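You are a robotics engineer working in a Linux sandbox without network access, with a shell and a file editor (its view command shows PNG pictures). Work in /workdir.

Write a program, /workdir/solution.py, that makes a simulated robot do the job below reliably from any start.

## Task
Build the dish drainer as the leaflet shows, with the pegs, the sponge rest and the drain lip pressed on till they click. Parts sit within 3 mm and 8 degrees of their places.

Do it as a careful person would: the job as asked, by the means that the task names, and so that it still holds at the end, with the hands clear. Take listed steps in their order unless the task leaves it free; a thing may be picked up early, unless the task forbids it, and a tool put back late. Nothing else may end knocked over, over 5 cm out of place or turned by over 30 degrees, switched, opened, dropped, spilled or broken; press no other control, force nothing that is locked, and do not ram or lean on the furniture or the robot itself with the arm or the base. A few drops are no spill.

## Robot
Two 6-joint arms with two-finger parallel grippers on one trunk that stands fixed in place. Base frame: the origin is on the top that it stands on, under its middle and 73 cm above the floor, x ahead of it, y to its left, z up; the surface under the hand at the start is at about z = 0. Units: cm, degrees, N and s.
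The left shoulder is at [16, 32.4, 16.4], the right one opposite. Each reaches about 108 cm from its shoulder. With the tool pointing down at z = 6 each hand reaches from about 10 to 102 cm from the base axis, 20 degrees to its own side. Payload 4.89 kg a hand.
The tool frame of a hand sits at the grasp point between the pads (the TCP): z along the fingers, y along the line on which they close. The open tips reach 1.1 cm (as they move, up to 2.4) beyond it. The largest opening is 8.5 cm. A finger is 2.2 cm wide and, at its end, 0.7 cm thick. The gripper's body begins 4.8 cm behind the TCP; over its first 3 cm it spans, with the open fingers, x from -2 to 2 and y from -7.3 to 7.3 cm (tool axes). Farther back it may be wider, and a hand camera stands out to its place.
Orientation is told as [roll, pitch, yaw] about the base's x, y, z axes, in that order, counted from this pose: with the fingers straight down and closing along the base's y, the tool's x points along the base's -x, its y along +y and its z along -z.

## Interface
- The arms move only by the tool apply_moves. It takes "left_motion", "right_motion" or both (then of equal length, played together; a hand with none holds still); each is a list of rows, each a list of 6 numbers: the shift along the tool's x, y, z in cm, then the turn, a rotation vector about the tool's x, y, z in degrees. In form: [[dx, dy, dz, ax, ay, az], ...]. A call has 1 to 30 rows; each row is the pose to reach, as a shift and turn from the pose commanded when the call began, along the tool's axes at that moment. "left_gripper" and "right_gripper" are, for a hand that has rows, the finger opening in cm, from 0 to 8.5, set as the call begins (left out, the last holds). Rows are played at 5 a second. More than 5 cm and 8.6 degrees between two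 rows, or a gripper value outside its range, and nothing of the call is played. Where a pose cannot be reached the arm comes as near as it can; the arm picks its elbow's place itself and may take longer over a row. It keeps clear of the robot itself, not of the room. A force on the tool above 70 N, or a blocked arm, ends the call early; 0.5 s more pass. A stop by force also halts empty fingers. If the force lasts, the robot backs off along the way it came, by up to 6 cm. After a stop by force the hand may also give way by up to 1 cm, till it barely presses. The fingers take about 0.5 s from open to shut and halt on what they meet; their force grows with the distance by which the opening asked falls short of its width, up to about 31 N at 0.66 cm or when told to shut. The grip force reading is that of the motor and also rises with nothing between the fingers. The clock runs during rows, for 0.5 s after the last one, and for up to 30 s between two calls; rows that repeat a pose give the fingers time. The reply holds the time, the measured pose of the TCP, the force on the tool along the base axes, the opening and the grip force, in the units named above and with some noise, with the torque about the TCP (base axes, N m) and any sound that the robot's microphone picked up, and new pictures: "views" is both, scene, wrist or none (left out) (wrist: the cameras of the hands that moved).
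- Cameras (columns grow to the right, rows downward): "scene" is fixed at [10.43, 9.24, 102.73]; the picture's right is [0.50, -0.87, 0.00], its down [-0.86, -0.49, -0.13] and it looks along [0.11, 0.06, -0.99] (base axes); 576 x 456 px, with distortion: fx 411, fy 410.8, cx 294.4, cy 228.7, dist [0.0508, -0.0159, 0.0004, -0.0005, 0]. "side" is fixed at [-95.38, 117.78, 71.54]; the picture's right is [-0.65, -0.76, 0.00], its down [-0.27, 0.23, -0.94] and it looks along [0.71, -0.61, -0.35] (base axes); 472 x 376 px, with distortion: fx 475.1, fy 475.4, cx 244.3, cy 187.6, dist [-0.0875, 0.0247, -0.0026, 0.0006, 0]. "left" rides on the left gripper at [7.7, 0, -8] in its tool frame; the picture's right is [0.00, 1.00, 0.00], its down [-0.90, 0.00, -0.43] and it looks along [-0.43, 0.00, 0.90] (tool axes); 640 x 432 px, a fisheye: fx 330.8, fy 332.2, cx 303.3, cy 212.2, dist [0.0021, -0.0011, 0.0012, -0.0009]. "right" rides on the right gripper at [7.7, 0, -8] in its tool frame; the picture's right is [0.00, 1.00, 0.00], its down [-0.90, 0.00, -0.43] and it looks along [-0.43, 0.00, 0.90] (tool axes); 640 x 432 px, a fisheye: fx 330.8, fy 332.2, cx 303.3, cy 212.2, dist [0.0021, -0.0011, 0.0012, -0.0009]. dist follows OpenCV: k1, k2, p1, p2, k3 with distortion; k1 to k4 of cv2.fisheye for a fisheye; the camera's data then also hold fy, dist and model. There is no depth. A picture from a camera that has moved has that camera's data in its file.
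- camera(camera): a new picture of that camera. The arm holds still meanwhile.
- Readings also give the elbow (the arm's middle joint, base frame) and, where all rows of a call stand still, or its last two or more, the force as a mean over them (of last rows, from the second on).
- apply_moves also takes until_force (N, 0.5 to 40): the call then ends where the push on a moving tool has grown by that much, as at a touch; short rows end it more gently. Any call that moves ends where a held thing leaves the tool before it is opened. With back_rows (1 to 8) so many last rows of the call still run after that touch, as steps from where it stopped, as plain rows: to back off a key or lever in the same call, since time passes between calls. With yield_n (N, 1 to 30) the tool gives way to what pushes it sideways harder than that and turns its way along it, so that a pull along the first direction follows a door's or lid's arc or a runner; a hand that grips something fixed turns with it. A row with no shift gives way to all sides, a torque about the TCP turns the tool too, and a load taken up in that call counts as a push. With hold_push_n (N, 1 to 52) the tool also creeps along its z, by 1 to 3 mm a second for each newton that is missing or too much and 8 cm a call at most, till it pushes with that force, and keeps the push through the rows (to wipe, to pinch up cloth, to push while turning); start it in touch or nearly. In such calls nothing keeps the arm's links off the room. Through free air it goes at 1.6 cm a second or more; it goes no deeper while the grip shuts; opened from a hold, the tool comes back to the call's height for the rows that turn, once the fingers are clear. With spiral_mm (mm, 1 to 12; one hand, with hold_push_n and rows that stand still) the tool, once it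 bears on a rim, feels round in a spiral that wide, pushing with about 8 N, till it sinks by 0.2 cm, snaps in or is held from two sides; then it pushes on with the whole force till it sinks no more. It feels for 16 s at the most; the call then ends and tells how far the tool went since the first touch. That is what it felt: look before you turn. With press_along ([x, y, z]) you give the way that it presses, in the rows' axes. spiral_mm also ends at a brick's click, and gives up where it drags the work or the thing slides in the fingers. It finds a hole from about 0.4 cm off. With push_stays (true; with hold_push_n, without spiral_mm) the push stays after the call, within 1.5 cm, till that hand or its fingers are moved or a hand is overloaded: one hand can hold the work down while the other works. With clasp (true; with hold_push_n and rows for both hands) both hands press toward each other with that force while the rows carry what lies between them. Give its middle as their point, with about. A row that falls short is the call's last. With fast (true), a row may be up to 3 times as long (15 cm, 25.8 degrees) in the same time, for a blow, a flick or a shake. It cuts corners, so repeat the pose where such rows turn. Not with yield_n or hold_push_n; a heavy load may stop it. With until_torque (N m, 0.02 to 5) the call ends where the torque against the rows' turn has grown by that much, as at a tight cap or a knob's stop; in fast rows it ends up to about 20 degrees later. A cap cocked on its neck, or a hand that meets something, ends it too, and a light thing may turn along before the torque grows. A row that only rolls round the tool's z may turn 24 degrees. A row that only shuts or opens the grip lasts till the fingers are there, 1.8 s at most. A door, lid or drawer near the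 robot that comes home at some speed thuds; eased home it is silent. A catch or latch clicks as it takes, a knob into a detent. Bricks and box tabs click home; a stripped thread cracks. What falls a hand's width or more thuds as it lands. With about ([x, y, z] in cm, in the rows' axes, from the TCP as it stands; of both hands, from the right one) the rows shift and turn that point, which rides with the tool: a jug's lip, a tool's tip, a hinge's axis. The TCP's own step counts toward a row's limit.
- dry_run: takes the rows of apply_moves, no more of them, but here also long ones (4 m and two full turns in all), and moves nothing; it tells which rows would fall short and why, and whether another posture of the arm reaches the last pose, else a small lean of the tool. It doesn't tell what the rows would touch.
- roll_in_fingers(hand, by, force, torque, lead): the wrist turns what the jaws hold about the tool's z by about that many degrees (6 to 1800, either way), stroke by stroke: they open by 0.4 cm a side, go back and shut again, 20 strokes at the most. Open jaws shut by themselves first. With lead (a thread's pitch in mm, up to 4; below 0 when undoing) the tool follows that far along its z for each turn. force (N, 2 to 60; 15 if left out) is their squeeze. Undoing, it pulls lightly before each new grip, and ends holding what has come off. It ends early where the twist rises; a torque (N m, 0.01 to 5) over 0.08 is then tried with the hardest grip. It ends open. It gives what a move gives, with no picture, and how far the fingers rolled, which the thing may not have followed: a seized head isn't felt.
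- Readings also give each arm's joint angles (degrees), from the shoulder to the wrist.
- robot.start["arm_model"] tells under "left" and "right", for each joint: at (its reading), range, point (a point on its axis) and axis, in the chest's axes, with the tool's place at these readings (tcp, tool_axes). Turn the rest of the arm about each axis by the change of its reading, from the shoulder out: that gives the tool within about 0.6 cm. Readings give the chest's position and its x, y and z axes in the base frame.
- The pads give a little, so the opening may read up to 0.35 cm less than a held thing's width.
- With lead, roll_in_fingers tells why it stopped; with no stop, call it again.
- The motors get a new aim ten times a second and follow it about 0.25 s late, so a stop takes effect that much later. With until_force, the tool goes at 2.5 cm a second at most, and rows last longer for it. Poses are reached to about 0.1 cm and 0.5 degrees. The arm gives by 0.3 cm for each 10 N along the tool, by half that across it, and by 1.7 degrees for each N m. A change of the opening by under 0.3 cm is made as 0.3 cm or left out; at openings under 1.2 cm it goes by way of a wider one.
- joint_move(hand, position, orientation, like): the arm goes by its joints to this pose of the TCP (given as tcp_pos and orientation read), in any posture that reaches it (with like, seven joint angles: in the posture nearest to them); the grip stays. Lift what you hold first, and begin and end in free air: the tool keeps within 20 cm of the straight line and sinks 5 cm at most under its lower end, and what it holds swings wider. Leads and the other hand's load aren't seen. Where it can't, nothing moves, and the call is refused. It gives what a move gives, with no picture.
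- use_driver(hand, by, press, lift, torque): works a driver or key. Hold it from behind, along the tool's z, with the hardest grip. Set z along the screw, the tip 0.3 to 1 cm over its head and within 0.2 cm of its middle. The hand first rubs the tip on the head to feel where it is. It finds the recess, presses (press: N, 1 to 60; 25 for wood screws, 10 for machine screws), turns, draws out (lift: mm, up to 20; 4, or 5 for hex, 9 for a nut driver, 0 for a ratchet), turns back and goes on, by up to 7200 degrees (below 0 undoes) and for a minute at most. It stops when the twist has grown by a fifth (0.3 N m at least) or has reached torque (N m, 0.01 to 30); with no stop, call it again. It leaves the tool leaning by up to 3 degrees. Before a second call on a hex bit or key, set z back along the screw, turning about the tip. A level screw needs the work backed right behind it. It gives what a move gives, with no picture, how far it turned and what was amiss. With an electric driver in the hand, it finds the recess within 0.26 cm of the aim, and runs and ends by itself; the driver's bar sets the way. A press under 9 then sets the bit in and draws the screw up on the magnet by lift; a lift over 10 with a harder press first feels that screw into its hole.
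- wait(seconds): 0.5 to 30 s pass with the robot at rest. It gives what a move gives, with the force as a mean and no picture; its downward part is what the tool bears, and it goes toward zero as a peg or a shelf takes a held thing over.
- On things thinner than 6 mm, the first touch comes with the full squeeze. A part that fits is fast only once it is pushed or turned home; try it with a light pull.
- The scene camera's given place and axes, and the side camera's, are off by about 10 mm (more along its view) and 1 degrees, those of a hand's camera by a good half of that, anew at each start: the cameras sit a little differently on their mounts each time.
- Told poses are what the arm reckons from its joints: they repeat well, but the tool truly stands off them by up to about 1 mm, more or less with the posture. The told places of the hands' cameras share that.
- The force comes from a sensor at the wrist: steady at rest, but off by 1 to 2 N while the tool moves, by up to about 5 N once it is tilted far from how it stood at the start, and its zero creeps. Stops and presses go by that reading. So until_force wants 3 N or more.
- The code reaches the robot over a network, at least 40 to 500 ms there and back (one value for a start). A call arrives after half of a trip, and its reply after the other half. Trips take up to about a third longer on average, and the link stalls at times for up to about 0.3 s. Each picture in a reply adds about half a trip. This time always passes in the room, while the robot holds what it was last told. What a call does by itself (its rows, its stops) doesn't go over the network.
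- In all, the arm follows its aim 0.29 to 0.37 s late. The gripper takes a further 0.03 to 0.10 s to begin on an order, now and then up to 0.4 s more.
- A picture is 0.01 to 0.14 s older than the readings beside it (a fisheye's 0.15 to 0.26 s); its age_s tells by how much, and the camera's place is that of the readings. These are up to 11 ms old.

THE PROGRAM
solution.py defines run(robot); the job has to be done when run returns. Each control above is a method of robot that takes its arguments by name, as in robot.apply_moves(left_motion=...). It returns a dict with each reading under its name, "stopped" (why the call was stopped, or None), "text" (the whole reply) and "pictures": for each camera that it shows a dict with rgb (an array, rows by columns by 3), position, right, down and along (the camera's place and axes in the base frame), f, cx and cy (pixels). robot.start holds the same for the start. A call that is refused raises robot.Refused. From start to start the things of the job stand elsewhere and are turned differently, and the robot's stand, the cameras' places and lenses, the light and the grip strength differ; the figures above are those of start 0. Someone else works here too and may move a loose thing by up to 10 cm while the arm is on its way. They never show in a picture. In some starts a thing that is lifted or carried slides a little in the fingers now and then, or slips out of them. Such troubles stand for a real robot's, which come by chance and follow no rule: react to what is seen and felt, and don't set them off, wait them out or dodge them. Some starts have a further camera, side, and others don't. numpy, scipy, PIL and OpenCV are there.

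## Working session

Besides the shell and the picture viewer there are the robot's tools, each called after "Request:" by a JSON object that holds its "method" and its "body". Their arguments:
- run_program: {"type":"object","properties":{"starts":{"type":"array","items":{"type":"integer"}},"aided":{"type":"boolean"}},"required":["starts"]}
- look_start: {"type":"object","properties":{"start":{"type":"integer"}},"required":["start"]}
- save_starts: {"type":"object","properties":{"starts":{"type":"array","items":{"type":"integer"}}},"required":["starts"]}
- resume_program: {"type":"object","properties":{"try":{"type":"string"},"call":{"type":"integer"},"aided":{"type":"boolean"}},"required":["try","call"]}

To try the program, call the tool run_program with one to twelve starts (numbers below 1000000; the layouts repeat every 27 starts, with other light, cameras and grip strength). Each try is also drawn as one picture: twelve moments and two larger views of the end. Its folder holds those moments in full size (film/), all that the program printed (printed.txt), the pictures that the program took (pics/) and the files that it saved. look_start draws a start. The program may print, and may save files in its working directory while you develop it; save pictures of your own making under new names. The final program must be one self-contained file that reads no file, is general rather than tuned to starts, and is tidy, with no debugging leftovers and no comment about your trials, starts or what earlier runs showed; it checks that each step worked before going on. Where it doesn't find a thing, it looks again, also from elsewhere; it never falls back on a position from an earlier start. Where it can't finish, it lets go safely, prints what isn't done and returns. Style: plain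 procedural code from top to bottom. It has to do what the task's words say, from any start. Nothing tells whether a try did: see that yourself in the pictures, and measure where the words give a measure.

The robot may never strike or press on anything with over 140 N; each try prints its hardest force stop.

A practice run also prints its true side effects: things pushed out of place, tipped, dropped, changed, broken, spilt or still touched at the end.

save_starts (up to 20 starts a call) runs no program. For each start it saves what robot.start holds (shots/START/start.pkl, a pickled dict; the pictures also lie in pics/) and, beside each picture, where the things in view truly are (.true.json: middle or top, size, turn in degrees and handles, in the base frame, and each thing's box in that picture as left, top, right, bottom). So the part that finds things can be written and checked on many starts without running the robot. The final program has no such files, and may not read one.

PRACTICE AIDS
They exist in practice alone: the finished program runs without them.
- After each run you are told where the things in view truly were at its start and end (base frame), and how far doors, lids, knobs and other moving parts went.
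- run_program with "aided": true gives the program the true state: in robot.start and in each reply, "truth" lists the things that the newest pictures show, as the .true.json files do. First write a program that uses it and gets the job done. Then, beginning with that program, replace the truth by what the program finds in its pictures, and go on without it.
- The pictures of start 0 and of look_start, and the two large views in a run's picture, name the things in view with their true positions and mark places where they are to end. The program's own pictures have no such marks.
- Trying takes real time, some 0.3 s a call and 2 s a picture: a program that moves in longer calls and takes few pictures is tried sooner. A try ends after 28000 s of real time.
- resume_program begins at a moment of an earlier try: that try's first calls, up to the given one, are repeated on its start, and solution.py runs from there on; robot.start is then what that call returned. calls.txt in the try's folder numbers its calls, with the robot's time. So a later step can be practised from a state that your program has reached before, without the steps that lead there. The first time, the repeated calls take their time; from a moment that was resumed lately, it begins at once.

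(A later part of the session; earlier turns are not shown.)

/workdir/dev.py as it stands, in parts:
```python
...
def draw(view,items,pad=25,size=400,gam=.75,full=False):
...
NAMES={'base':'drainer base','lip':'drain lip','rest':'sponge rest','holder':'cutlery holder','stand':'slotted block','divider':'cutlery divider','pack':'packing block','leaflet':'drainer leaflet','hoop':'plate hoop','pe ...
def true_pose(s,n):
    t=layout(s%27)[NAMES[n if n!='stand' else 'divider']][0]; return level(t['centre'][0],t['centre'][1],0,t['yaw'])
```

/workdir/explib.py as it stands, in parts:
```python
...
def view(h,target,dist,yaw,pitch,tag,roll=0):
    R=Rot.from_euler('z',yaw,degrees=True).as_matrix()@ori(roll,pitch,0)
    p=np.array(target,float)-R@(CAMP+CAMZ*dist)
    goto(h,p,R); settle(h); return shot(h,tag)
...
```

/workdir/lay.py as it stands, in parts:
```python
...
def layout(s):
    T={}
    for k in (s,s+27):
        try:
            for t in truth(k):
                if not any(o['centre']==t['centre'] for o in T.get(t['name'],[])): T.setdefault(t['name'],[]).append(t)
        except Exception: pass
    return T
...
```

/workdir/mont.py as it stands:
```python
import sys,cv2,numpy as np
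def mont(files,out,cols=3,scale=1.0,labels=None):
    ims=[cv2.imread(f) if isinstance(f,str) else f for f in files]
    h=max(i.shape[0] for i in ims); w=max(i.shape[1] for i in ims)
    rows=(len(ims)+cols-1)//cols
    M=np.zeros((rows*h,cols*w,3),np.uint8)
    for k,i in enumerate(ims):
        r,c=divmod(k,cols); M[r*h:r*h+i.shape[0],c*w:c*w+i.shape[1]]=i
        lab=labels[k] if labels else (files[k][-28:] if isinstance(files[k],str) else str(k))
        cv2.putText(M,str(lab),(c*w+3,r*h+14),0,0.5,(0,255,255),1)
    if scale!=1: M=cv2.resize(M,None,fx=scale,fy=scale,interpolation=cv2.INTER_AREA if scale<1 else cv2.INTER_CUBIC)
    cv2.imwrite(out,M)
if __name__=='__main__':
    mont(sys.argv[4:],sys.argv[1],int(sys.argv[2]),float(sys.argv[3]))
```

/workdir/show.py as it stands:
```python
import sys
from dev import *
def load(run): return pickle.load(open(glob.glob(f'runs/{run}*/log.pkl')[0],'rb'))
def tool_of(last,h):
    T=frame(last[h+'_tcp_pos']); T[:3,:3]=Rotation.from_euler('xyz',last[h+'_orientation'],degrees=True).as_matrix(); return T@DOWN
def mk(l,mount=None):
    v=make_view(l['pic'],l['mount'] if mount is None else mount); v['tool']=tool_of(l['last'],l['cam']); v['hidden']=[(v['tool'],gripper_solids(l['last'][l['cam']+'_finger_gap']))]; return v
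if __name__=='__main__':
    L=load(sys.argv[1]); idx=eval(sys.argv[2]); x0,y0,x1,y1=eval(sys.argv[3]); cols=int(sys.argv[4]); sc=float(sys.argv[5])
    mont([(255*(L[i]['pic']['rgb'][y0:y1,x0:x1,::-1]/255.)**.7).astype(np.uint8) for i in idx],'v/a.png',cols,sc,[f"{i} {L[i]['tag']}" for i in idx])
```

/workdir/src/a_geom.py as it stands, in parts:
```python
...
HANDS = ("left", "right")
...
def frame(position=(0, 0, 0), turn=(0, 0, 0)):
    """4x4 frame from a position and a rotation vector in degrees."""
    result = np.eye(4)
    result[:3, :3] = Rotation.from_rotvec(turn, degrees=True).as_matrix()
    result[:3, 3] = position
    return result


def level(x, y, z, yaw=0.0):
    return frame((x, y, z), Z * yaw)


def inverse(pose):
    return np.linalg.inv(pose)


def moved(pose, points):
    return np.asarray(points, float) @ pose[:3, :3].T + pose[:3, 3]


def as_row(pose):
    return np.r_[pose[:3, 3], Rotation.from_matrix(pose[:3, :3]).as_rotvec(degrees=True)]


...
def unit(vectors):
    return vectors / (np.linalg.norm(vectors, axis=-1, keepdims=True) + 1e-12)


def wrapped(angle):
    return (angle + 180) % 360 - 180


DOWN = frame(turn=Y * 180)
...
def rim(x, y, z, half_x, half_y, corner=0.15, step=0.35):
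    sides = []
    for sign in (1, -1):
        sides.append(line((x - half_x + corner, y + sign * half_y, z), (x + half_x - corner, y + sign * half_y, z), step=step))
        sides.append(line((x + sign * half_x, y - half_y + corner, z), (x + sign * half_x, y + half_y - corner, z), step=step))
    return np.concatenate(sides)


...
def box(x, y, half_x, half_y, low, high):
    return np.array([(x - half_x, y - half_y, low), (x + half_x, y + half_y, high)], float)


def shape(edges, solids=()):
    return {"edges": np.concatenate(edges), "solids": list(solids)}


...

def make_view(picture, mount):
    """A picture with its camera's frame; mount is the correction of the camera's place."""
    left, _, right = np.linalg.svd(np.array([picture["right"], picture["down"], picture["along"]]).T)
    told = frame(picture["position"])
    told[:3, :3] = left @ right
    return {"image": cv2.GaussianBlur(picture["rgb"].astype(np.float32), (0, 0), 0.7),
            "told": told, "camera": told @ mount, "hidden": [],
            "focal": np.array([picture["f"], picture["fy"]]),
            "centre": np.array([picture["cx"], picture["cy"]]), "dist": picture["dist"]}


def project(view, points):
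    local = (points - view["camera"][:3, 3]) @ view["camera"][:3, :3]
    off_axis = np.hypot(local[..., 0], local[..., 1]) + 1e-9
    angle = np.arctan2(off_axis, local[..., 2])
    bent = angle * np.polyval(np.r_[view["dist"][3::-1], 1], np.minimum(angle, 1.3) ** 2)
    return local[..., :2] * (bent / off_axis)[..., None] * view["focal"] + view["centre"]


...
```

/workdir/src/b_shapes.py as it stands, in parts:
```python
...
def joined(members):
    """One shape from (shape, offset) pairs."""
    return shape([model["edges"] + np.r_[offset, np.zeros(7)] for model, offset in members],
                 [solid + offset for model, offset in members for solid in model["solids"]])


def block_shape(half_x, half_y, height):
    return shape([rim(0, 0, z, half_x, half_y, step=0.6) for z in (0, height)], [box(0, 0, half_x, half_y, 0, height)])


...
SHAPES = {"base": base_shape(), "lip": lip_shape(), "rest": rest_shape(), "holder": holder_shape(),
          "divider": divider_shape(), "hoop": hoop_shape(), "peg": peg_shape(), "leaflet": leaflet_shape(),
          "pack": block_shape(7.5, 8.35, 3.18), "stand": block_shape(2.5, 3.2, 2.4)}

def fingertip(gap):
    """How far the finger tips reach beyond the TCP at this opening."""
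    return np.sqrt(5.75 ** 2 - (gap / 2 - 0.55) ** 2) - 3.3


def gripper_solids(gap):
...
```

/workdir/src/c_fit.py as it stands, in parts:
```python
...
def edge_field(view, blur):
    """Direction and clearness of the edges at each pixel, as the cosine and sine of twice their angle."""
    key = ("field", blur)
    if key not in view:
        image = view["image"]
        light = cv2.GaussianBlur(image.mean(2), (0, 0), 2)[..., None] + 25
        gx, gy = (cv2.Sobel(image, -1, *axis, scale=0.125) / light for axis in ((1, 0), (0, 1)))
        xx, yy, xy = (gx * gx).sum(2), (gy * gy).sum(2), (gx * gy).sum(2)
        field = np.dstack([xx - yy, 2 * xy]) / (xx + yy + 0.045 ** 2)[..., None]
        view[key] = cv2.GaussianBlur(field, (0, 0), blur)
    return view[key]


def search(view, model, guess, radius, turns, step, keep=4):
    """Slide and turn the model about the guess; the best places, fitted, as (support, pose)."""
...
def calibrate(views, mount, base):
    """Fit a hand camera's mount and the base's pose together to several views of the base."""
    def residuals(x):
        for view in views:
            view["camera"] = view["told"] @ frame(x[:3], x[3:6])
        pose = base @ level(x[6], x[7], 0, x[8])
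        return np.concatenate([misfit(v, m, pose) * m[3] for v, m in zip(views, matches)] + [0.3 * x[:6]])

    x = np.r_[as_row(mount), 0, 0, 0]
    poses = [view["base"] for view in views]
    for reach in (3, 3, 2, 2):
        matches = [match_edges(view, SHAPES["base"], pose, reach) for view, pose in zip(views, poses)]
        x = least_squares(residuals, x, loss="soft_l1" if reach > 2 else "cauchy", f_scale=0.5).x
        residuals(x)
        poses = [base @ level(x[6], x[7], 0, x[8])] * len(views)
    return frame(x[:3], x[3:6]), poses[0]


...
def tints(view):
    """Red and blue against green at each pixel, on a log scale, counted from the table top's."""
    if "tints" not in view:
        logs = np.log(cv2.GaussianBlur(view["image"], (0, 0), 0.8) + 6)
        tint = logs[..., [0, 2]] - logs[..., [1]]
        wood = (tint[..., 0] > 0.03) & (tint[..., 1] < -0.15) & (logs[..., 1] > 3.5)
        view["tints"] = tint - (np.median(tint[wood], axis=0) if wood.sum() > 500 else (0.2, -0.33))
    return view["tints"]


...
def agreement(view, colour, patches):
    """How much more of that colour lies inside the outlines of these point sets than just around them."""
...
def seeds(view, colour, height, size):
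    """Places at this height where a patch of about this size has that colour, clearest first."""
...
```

```bash
cd /workdir
python - <<'E'
s=open('/workdir/src/a_geom.py').read()
i=s.index('def make_view'); j=s.index('def project')
s=s[:i]+'''def make_view(picture, tool, mount):
    """A hand camera's picture, with the frames of the tool and the camera."""
    return {"image": cv2.GaussianBlur(picture["rgb"].astype(np.float32), (0, 0), 0.7),
            "tool": tool, "camera": tool @ mount, "hidden": [],
            "focal": np.array([picture["f"], picture["fy"]]),
            "centre": np.array([picture["cx"], picture["cy"]]), "dist": picture["dist"]}


'''+s[j:]
open('/workdir/src/a_geom.py','w').write(s)
s=open('/workdir/src/c_fit.py').read()
s=s.replace('''view["camera"] = view["told"] @ frame(x[:3], x[3:6])''','''view["camera"] = view["tool"] @ mount @ frame(x[:3], x[3:6])''').replace("x = np.r_[as_row(mount), 0, 0, 0]","x = np.zeros(9)").replace("return frame(x[:3], x[3:6]), poses[0]","return mount @ frame(x[:3], x[3:6]), poses[0]")
open('/workdir/src/c_fit.py','w').write(s)
E
cat > src/d_arm.py <<'E'


# ---------------------------------------------------------------- the arms and the room

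FEET = {"left": np.array([6, 42, 0.0]), "right": np.array([6, -42, 0.0])}
UPPER_ARM, FOREARM = 42.5, 39.2
ROOM = [box(20, -80, 80, 18, -10, 120), box(90, 0, 19, 100, -10, 120),
        box(-5, 0, 9, 6, 0, 14), box(-8, 0, 8, 4, 0, 120)]


def gripper_balls(gap):
    """Balls (x, y, z, radius) in the tool's frame that cover the gripper; the bulky ones include some room to spare."""
    tip, half = fingertip(gap), gap / 2
    balls = [(0, 0, -11, 4.8), (0, 0, -15, 4.8), (5, 0, -10.5, 3), (7.9, 1, -9.3, 3), (7.9, -1, -9.3, 3)]
    for side in (1, -1):
        balls += [(x, side * (half + 0.38), tip - z, 0.38) for x in (-0.75, 0, 0.75) for z in (0.38, 1.1, 1.8)]
        balls += [(x, side * (half + 0.75), tip - z, 0.8) for x in (-0.5, 0.5) for z in (2.5, 3.5)]
        balls += [(0, side * (half + 1.4), tip - 5.4, 2.1), (0, side * (half / 2 + 3), -6.8, 2.6)]
    return np.array(balls)


def arm_model(hand, tools):
    """For each tool pose: balls that cover the arm, how far it is from its limits (cm), and the last joint's angle."""
    side = 1 if hand == "right" else -1
    shoulder = FEET[hand] + 16.4 * Z
    axis = tools[:, :3, 2]
    wrist = tools[:, :3, 3] - 24.2 * axis
    out = np.linalg.norm((wrist - shoulder)[:, :2], axis=1)
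    heading = np.arctan2(*(wrist - shoulder).T[1::-1]) - side * np.arcsin(np.minimum(1, 13.4 / out))
    ahead = np.c_[np.cos(heading), np.sin(heading), 0 * heading]
    leftward = np.cross(Z, ahead)
    inward = side * leftward
    link = unit(np.cross(axis, leftward))
    knuckle = wrist - 10 * link - 13.4 * inward
    span = np.linalg.norm(knuckle - shoulder, axis=1)
    swing = np.arccos(np.clip((span ** 2 + UPPER_ARM ** 2 - FOREARM ** 2) / (2 * span * UPPER_ARM), -1, 1))
    lean = np.arctan2(((knuckle - shoulder) * ahead).sum(1), (knuckle - shoulder)[:, 2]) - swing
    elbow = shoulder + UPPER_ARM * (np.sin(lean)[:, None] * ahead + np.cos(lean)[:, None] * Z)
    roll = np.degrees(np.arctan2((tools[:, :3, 1] * link).sum(1), (tools[:, :3, 1] * np.cross(link, axis)).sum(1)))
    limbs = [(shoulder - 12 * Z + 0 * elbow, shoulder + 0 * elbow, 6, 3), (shoulder + 5 * inward, shoulder + 15.5 * inward, 6, 3),
             (shoulder + 13.8 * inward, elbow + 13.8 * inward, 5, 8), (elbow + 15 * inward, elbow + 2 * inward, 6, 3),
             (elbow, knuckle, 4.5, 9), (knuckle - inward, knuckle + 13.4 * inward, 4.5, 4),
             (wrist - 12 * link, wrist, 4.5, 4), (wrist - 2 * axis, wrist + 6 * axis, 4.5, 3)]
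    centres = np.stack([a + t * (b - a) for a, b, _, count in limbs for t in np.linspace(0, 1, count)], 1)
    radii = np.concatenate([[radius] * count for _, _, radius, count in limbs])
    slack = np.min([span - 16.3, (80.3 - span) / 2, out - 15, (171 - np.abs(roll)) / 5], axis=0)
    return centres, radii, slack, roll


def carried_along(tools, balls):
    return np.einsum("nij,mj->nmi", tools[:, :3, :3], balls[:, :3]) + tools[:, None, :3, 3]


def ball_gaps(centres, radii, others, other_radii):
    distances = np.linalg.norm(centres[:, :, None] - others[:, None], axis=-1)
    return (distances - radii[:, None] - other_radii).min((1, 2))


def box_gaps(centres, radii, obstacles):
    least = np.full(len(centres), np.inf)
    for pose, solids in obstacles:
        local = moved(inverse(pose), centres)
        for low, high in solids:
            beyond = np.maximum(low - local, local - high)
            distances = np.linalg.norm(np.maximum(beyond, 0), axis=-1) + np.minimum(beyond.max(-1), 0)
            least = np.minimum(least, (distances - radii).min(1))
    return least


def clearance(hand, tools, gap, obstacles, other_tool, load=None):
    """For each tool pose, how much room the arm, its gripper and its load have (cm; below zero: none)."""
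    tools = np.array(tools)
    centres, radii, slack, _ = arm_model(hand, tools)
    balls = gripper_balls(gap)
    fingers = carried_along(tools, balls)
    other_centres, other_radii, _, _ = arm_model(other_hand(hand), other_tool[None])
    other_balls = gripper_balls(8.5)
    other_centres = np.concatenate([other_centres, carried_along(other_tool[None], other_balls)], 1)
    whole, whole_radii = np.concatenate([centres, fingers], 1), np.r_[radii, balls[:, 3]]
    room = [slack, box_gaps(whole[:, 3:], whole_radii[3:], obstacles), (fingers[..., 2] - balls[:, 3]).min(1),
            ball_gaps(whole[:, -len(balls) - 3:], whole_radii[-len(balls) - 3:], centres[:, :14], radii[:14]) - 1.5,
            ball_gaps(whole, whole_radii, other_centres, np.r_[other_radii, other_balls[:, 3]]) - 2.5]
    if load is not None:
        points = carried_along(tools, load)
        room += [box_gaps(points, load[:, 3], obstacles), ball_gaps(points, load[:, 3], centres[:, :14], radii[:14])]
    return np.min(room, axis=0)


def other_hand(hand):
    return HANDS[hand == "left"]


def straight(start, end, step=4.4):
    """Poses from start (left out) to end, each within one row of the last."""
    turn = Rotation.from_matrix(end[:3, :3] @ start[:3, :3].T).as_rotvec(degrees=True)
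    shift = end[:3, 3] - start[:3, 3]
    count = int(np.ceil(max(np.linalg.norm(shift) / step, np.linalg.norm(turn) / 7.8, 1)))
    return [turned(frame(shift * t) @ start, turn * t) for t in np.arange(1, count + 1) / count]


def turned(pose, turn):
    """The pose turned where it stands, about the base's axes."""
    return frame(pose[:3, 3], turn) @ frame(-pose[:3, 3]) @ pose


def raised(pose, height):
    return frame(Z * height) @ pose


def crossing(hand, start, end, bow):
    """A way between two poses that keeps the last joint in its range; bow 0 is straight, 1 an arc round the arm's foot."""
    a, b = start[:3, 3] - FEET[hand], end[:3, 3] - FEET[hand]
    bearings = [np.arctan2(p[1], p[0]) for p in (a, b)]
    rolls = arm_model(hand, np.array([start, end]))[3]
    wanted = np.degrees(bearings[1] - bearings[0]) - (rolls[1] - rolls[0])
    across = [np.degrees(np.arctan2(pose[1, 1], pose[0, 1])) for pose in (start, end)]
    spin = wanted + wrapped(across[1] - across[0] - wanted)
    rest = Rotation.from_matrix(turned(end, -Z * spin)[:3, :3] @ start[:3, :3].T).as_rotvec(degrees=True)
    t = np.linspace(0, 1, 60)
    bearing, out = np.interp(t, (0, 1), bearings), np.interp(t, (0, 1), [np.hypot(*p[:2]) for p in (a, b)])
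    points = a + np.outer(t, b - a)
    points[:, :2] += bow * (np.c_[out * np.cos(bearing), out * np.sin(bearing)] - points[:, :2])
    pace = np.linalg.norm(np.diff(points, axis=0), axis=1).max() * 59
    count = int(np.ceil(max(pace / 4.4, (abs(spin) + np.linalg.norm(rest)) / 7.8, 1)))
    way = []
    for share in np.arange(1, count + 1) / count:
        pose = turned(turned(start, rest * share), Z * spin * share)
        pose[:3, 3] = FEET[hand] + [np.interp(share, t, column) for column in points.T]
        way.append(pose)
    return way


def route(hand, start, end, gap, obstacles, other_tool, load=None):
    """The lowest way up, across and down that leaves good room, else the roomiest; with its least room."""
    def room(poses):
        return clearance(hand, poses, gap, obstacles, other_tool, load).min()

    enough = min(2.0, room([start, end]) - 0.05)
    best = (-np.inf, [])
    for height in max(start[2, 3], end[2, 3]) + np.array([0, 3, 6, 10, 15, 22, 30]):
        first, last = (raised(pose, height - pose[2, 3]) for pose in (start, end))
        for bow in (0, 1, 0.5, 1.6):
            legs = [straight(start, first), crossing(hand, first, last, bow), straight(last, end)]
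            way = [pose for leg in legs if len(leg) > 1 or leg is not legs[0] for pose in leg + leg[-1:]]
            smooth = np.abs(np.diff(arm_model(hand, np.array([start] + way))[3])).max() < 90
            least = room(way) if smooth else -np.inf
            if least >= enough:
                return least, way
            best = max(best, (least, way), key=lambda item: item[0])
    return best
E
cat > an.py <<'E'
from dev import *
from show import tool_of
L=pickle.load(open('runs/004_start8/log.pkl','rb'))
for l in L[::8]:
    h=l['cam']; T=tool_of(l['last'],h); c,r,sl,roll=arm_model(h,T[None])
    print(h,roll,l['last'][h+'_joint angles'],c[0,13],l['last'][h+'_elbow'],sl)
park=level(36,44,48)@DOWN
for z in (1.5,6,10,15,22):
    print(z,[next((r for r in np.arange(12,40,.5) if clearance('right',[level(6+r,-42,max(z,2.5),yaw)@DOWN],5,[],park)[0]>0),None) for yaw in (-30,60,-120,130)])
E
python an.py
```

```text
right [32.796] [35.2, 19.4, 0.0, 89.9, 88.5, 75.6, 32.8] [  9.573 -22.584  56.486] [17.1, -33.32, 56.52] [11.236]
right [87.908] [28.3, 3.4, 0.0, 115.3, 117.7, 64.7, 87.9] [  1.655 -28.664  58.826] [7.9, -40.18, 58.81] [16.618]
right [-42.352] [-40.4, -45.2, 0.0, 158.4, 108.0, 94.9, -42.4] [ -8.015 -11.97   46.374] [-16.51, -21.88, 46.4] [-0.625]
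right [11.689] [11.7, -24.0, 0.0, 151.0, 126.8, 89.9, 11.7] [-13.701 -31.984  55.236] [-11.11, -44.8, 55.21] [4.401]
right [17.369] [18.6, 12.5, 0.0, 104.9, 93.9, 82.1, 17.4] [ 10.359 -25.969  57.881] [14.48, -38.4, 57.91] [15.236]
right [89.092] [9.4, -7.7, 0.0, 131.0, 122.8, 70.4, 89.1] [ -1.836 -29.301  58.519] [0.3, -42.19, 58.5] [16.382]
right [83.637] [3.6, -16.9, 0.0, 133.2, 116.2, 89.9, 83.6] [ -7.169 -29.009  57.076] [-6.41, -42.08, 57.1] [16.345]
left [-155.202] [5.4, -16.9, 0.0, 127.1, 110.2, 90.1, 155.3] [-7.604 29.425 57.063] [-6.41, 42.5, 57.12] [3.16]
left [-77.91] [19.2, -4.3, 0.0, 121.6, 112.2, 65.3, 77.9] [-1.51  30.004 58.784] [2.8, 42.4, 58.79] [18.618]
1.5 [np.float64(26.5), np.float64(26.5), np.float64(26.5), np.float64(26.5)]
6 [np.float64(23.0), np.float64(23.0), np.float64(23.0), np.float64(23.0)]
10 [np.float64(22.5), np.float64(19.5), np.float64(19.5), np.float64(20.5)]
15 [np.float64(20.0), np.float64(19.0), np.float64(19.0), np.float64(20.5)]
22 [np.float64(16.5), np.float64(16.5), np.float64(16.5), np.float64(20.5)]
```

View /workdir/runs/008_start10/film.png

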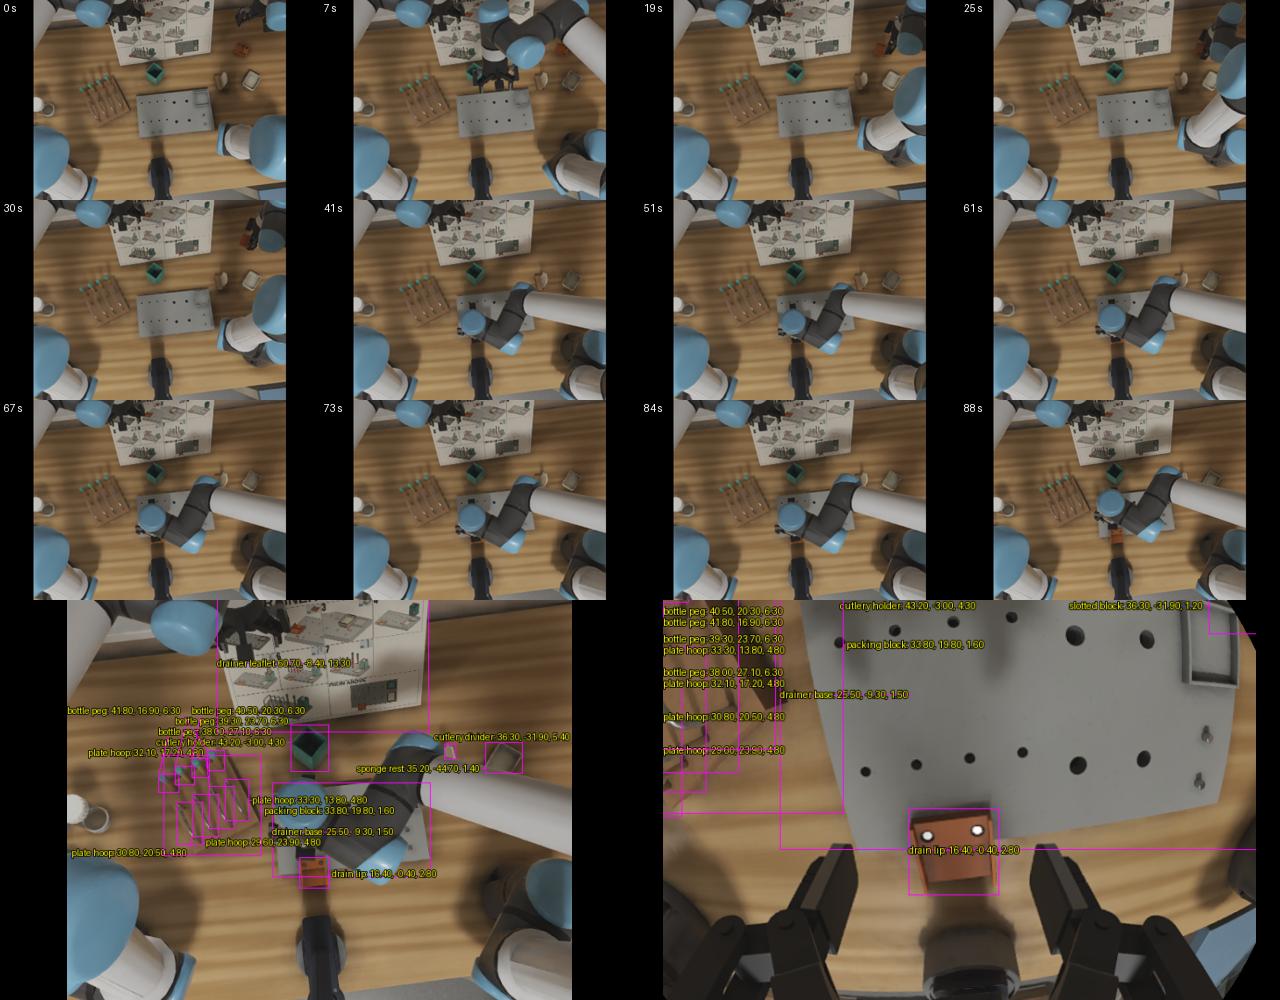

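```bash
cd /workdir && python - <<'E'
s=open('/workdir/src/c_fit.py').read()
s=s.replace('''    key = ("field", blur)
    if key not in view:''','''    if blur not in view["cache"]:''').replace("view[key]",'view["cache"][blur]').replace('"tints" not in view:','"tints" not in view["cache"]:').replace('view["tints"]','view["cache"]["tints"]')
open('/workdir/src/c_fit.py','w').write(s)
s=open('/workdir/src/a_geom.py').read()
s=s.replace('"hidden": [],','"hidden": [], "cache": {},')
open('/workdir/src/a_geom.py','w').write(s)
s=open('/workdir/src/b_shapes.py').read()
s=s.replace('''def block_shape(half_x, half_y, height):
    return shape([rim(0, 0, z, half_x, half_y, step=0.6) for z in (0, height)], [box(0, 0, half_x, half_y, 0, height)])''','''def block_shape(y, half_x, half_y, height):
    return shape([rim(0, y, z, half_x, half_y, step=0.6) for z in (0, height)], [box(0, y, half_x, half_y, 0, height)])''')
s=s.replace('''block_shape(7.5, 8.35, 3.18), "stand": block_shape(2.5, 3.2, 2.4)}''','''block_shape(-6.4, 7.5, 8.35, 3.18), "stand": block_shape(0, 2.5, 3.2, 2.4)}

# Boxes that a hand has to keep out of.
BULK = {"base": [box(0, 0, 16, 9, 0, 2), box(12.2, 4.8, 3.2, 3.2, 2, 2.9)], "lip": [box(0, 0, 2.7, 2.85, 0, 1.6)],
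        "rest": [box(0, 0, 2.8, 3.7, 0, 2.7)], "holder": [box(0, 0, 2.8, 2.8, 0, 8.5)],
        "divider": [box(0, 0, 0.2, 2.45, 0, 10)], "hoop": [box(0, 0, 0.3, 4.5, 0, 8.9)], "peg": [box(0, 0, 0.75, 0.75, 0, 11.8)],
        "pack": SHAPES["pack"]["solids"], "stand": SHAPES["stand"]["solids"],
        "leaflet": [box(0, 0.76 * k + 0.15, 21, 9.5 - 0.76 * k, 0, 2.65 * k + 2.65) for k in range(10)]}''')
open('/workdir/src/b_shapes.py','w').write(s)
E
cat > src/e_robot.py <<'E'


# ---------------------------------------------------------------- moving and looking

class Trouble(Exception):
    """A step did not go as planned."""


def tool_pose(job, hand):
    pose = frame(job["last"][hand + "_tcp_pos"])
    pose[:3, :3] = Rotation.from_euler("xyz", job["last"][hand + "_orientation"], degrees=True).as_matrix()
    return pose @ DOWN


def gap_of(job, hand):
    return min(max(job["last"][hand + "_finger_gap"], 0), 8.5)


def rows_for(job, hand, poses):
    back = inverse(tool_pose(job, hand))
    return [as_row(back @ pose).tolist() for pose in poses]


def play(job, hand, poses, gap=None, **options):
    """Move through the poses; returns why the robot stopped early, or None."""
    if gap is not None:
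        options[hand + "_gripper"] = float(gap)
    for first in range(0, len(poses), 30):
        options[hand + "_motion"] = rows_for(job, hand, poses[first:first + 30])
        job["last"] = job["robot"].apply_moves(**options)
        job["heard"] += str(job["last"].get("heard", ""))
        if job["last"]["stopped"]:
            return job["last"]["stopped"]
    return None


def follow(job, hand, poses, gap=None, **options):
    """Move through the poses and make sure that the last one is reached."""
    stopped = play(job, hand, poses, gap, **options)
    miss = as_row(inverse(poses[-1]) @ tool_pose(job, hand))
    if stopped or np.linalg.norm(miss[:3]) > 1 or np.linalg.norm(miss[3:]) > 3:
        raise Trouble(f"the {hand} hand did not get through: {stopped or 'out of reach'}")


def set_fingers(job, hand, gap):
    play(job, hand, [tool_pose(job, hand)] * 3, gap)


def in_reach(job, hand, poses):
    """Whether the robot's own dry run passes these poses."""
    try:
        chosen = poses[::-1][::len(poses) // 30 + 1][::-1]
        return "short" not in job["robot"].dry_run(**{hand + "_motion": rows_for(job, hand, chosen)})["text"]
    except job["robot"].Refused:
        return False


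def place_of(job, name):
    thing = job["things"][name]
    return place_of(job, thing["on"]) @ thing["pose"] if thing["on"] else thing["pose"]


def kind_of(name):
    return name.split()[0]


def obstacles(job, without=()):
    return [(np.eye(4), ROOM + job["unseen"])] + [(place_of(job, name), BULK[kind_of(name)])
                                                  for name in job["things"] if name not in without]


def load_balls(name, held):
    """Small balls in the tool's frame along the edges of a held part."""
    edges = SHAPES[kind_of(name)]["edges"]
    points = moved(held, edges[::len(edges) // 50 + 1, :3])
    return np.c_[points, np.full(len(points), 0.4)]


def travel(job, hand, end, gap=None, load=None):
    """Take the hand to a pose along a way that is clear of the things, the room and the robot."""
    width = max(gap or 0, gap_of(job, hand))
    room, way = route(hand, tool_pose(job, hand), end, width, obstacles(job), tool_pose(job, other_hand(hand)), load)
    start_room = clearance(hand, [tool_pose(job, hand)], width, obstacles(job), tool_pose(job, other_hand(hand)), load)[0]
    if room < min(0, start_room - 0.1):
        raise Trouble(f"no clear way for the {hand} hand")
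    follow(job, hand, way, gap)


def try_travel(job, hand, ends, gap=None):
    """Go to the first of these poses that can be reached; tells whether there was one."""
    room = clearance(hand, ends, gap or gap_of(job, hand), obstacles(job), tool_pose(job, other_hand(hand)))
    for end in [end for end, free in zip(ends, room) if free > 1][:4]:
        try:
            travel(job, hand, end, gap)
            return True
        except Trouble:
            continue
    return False


def parking_poses(hand):
    side = 1 if hand == "right" else -1
    return [level(*FEET[hand], -side * turn) @ level(20, side * 13.4, 50) @ DOWN for turn in (25, 10, -5, -20, -35)]


def park(job, hand):
    here = tool_pose(job, hand)
    if np.linalg.norm(here[:3, 3] - parking_poses(hand)[0][:3, 3]) > 2:
        try_travel(job, hand, parking_poses(hand))


def look(job, hand):
    play(job, hand, [tool_pose(job, hand)], views="wrist")
    view = make_view(job["last"]["pictures"][hand], tool_pose(job, hand), job["mounts"][hand])
    view["hand"], view["hidden"] = hand, [(view["tool"], gripper_solids(gap_of(job, hand)))]
    return view


def aimed(job, hand, point, distance, roll, pitch):
    """The tool pose from which the camera looks at the point; roll counts from the direction out from the arm's foot."""
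    offset = point - FEET[hand]
    pose = frame(turn=Z * (np.degrees(np.arctan2(offset[1], offset[0])) + roll)) @ frame(turn=Y * pitch) @ DOWN
    return frame(point - moved(pose @ job["mounts"][hand], Z * distance)) @ pose
E
cat > src/f_find.py <<'E'


# ---------------------------------------------------------------- finding things

# Colour, its height and size; then how far to slide from there, in what steps, how far to turn, in what steps.
SIGNS = {"base": ("pale", 2, 16, 8, 0.5, 360, 3), "leaflet": ("pale", 8, 16, 12, 0.5, 360, 3),
         "pack": ("teal", 11.4, 1.8, 6, 0.4, 360, 5), "stand": ("pale", 7, 4, 2.5, 0.3, 180, 8),
         "holder": ("teal", 5.5, 6, 3, 0.3, 90, 6), "lip": ("orange", 0.8, 5, 1.5, 0.25, 360, 8),
         "rest": ("pale", 2.2, 5.5, 2, 0.25, 180, 6)}
FIXTURES = [box(*FEET[hand][:2], 6.5, 6.5, 0, 22) for hand in HANDS] + [box(-2, 0, 6, 4.5, 0, 12)]


def riders(job, name):
    return [other for other, thing in job["things"].items() if thing["on"] == name]


def ensemble(job, name):
    """The shape of a thing with what stands on it, and its coloured patches."""
    members = [(kind_of(name), np.zeros(3))] + [(kind_of(n), job["things"][n]["pose"][:3, 3]) for n in riders(job, name)]
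    model = joined([(SHAPES[kind], offset) for kind, offset in members])
    carrier, above = {"pack": ("peg", 10.1), "stand": ("divider", 2)}.get(name, (kind_of(name), -1))
    points = SHAPES[carrier]["edges"][:, :3]
    patches = [points[points[:, 2] > above] + offset for kind, offset in members if kind == carrier]
    return (dict(model, edges=SHAPES["base"]["edges"]) if name == "base" else model), patches


def veiled(job, view, name):
    """The view, knowing that the robot and the other things hide some of it."""
    others = [other for other, thing in job["things"].items() if name not in (other, thing["on"]) and thing["pose"] is not None]
    return dict(view, hidden=view["hidden"] + [(np.eye(4), FIXTURES)]
                + [(place_of(job, other), SHAPES[kind_of(other)]["solids"]) for other in others])


def find(job, name, views):
    """The best match for a thing anywhere in the views, as (merit, pose)."""
    colour, height, size, radius, step, symmetry, turn = SIGNS[name]
    model, patches = ensemble(job, name)
    best = (0, None)
    for view in views:
        for seed in seeds(view, colour, height, size)[:3 if size > 10 else 8]:
            for fit, pose in search(view, model, level(*seed[:2], 0), radius, np.arange(0, symmetry, turn), step, keep=2):
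                merit = fit * agreement(view, colour, [moved(pose, patch) for patch in patches])
                best = max(best, (merit, pose), key=lambda item: item[0])
    return best
E
cat > show.py <<'E'
import sys
from dev import *
def load(run): return pickle.load(open(glob.glob(f'runs/{run}*/log.pkl')[0],'rb'))
def tool_of(last,h):
    T=frame(last[h+'_tcp_pos']); T[:3,:3]=Rotation.from_euler('xyz',last[h+'_orientation'],degrees=True).as_matrix(); return T@DOWN
NOMINAL=frame((7.7,0,-8)); NOMINAL[:3,:3]=unit(np.array([[0,1,0],[-.9023,0,-.4311],[-.4311,0,.9023]])).T
def mk(l,mount=None):
    v=make_view(l['pic'],tool_of(l['last'],l['cam']),l.get('mount',NOMINAL) if mount is None else mount); v['hand']=l['cam']
    v['hidden']=[(v['tool'],gripper_solids(np.clip(l['last'][l['cam']+'_finger_gap'],0,8.5)))]; return v
if __name__=='__main__':
    L=load(sys.argv[1]); idx=eval(sys.argv[2]); x0,y0,x1,y1=eval(sys.argv[3]); cols=int(sys.argv[4]); sc=float(sys.argv[5])
    mont([(255*(L[i]['pic']['rgb'][y0:y1,x0:x1,::-1]/255.)**.7).astype(np.uint8) for i in idx],'v/a.png',cols,sc,[f"{i} {L[i]['tag']}" for i in idx])
E
python - <<'E'
s=open('/workdir/dev.py').read()
s=s[:s.index('def true_pose')]+'''def true_pose(s,n):
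    T=layout(s%27)
    if n=='pack':
        pg=np.mean([t['centre'] for t in T['bottle peg']],0); y=T['plate hoop'][0]['yaw']; hp=np.mean([t['centre'] for t in T['plate hoop']],0)
        P=level(pg[0],pg[1],0,y); return P if (P[:3,1]@(pg-hp))>0 else P@level(0,0,0,180)
    t=T[NAMES[n if n!='stand' else 'divider']][0]; return level(t['centre'][0],t['centre'][1],0,t['yaw'])
'''
open('/workdir/dev.py','w').write(s)
E
cat > t3.py <<'E'
from show import *
ims=[]
for s in map(int,sys.argv[1:]):
    V=[mk(l) for l in load(f'006_start{s}/../006_start{s}'[:0]+f'006_start{s}/')] if 0 else [mk(l) for l in pickle.load(open(f'runs/006_start{s}/log.pkl','rb'))]
    job={'things':{}}; T=true_pose(s,'leaflet'); out=[]
    for k,v in enumerate(V):
        t0=time.time(); m,P=find(job,'leaflet',[v])
        if P is not None: out.append((k,round(float(m),2),as_row(inverse(T)@P)[[0,1,5]].round(1)))
        if k in(1,3): ims.append(draw(v,[(SHAPES['leaflet'],T)]+([(SHAPES['leaflet'],P)] if P is not None else []),full=True))
    print(s,T[:2,3],out)
mont(ims,'v/a.png',3)
E
python t3.py 0 3 7
```

```text
0 [55.3 16.8] [(0, 0.49, array([-1.2,  1.2, -1.3])), (1, 0.3, array([ 87.5, -23.5, -95. ])), (2, 0.1, array([ -6.2, -32.2, 100.2])), (3, 0.6, array([ 1.6,  0.4, -0.9]))]
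3 [60.1 -5.4] [(0, 0.14, array([ 18.1, -27.3,   7.6])), (1, 0.12, array([  18.4,  -28.1, -173.3])), (2, 0.17, array([   3.3,  -28.7, -173.7])), (3, 0.17, array([ 34.4, -56.7,   7.8]))]Traceback (most recent call last):
  File "/workdir/t3.py", line 5, in <module>
    job={'things':{}}; T=true_pose(s,'leaflet'); out=[]
                         ~~~~~~~~~^^^^^^^^^^^^^
  File "/workdir/dev.py", line 24, in true_pose
    t=T[NAMES[n if n!='stand' else 'divider']][0]; return level(t['centre'][0],t['centre'][1],0,t['yaw'])
      ~^^^^^^^^^^^^^^^^^^^^^^^^^^^^^^^^^^^^^^^
KeyError: 'drainer leaflet'
```

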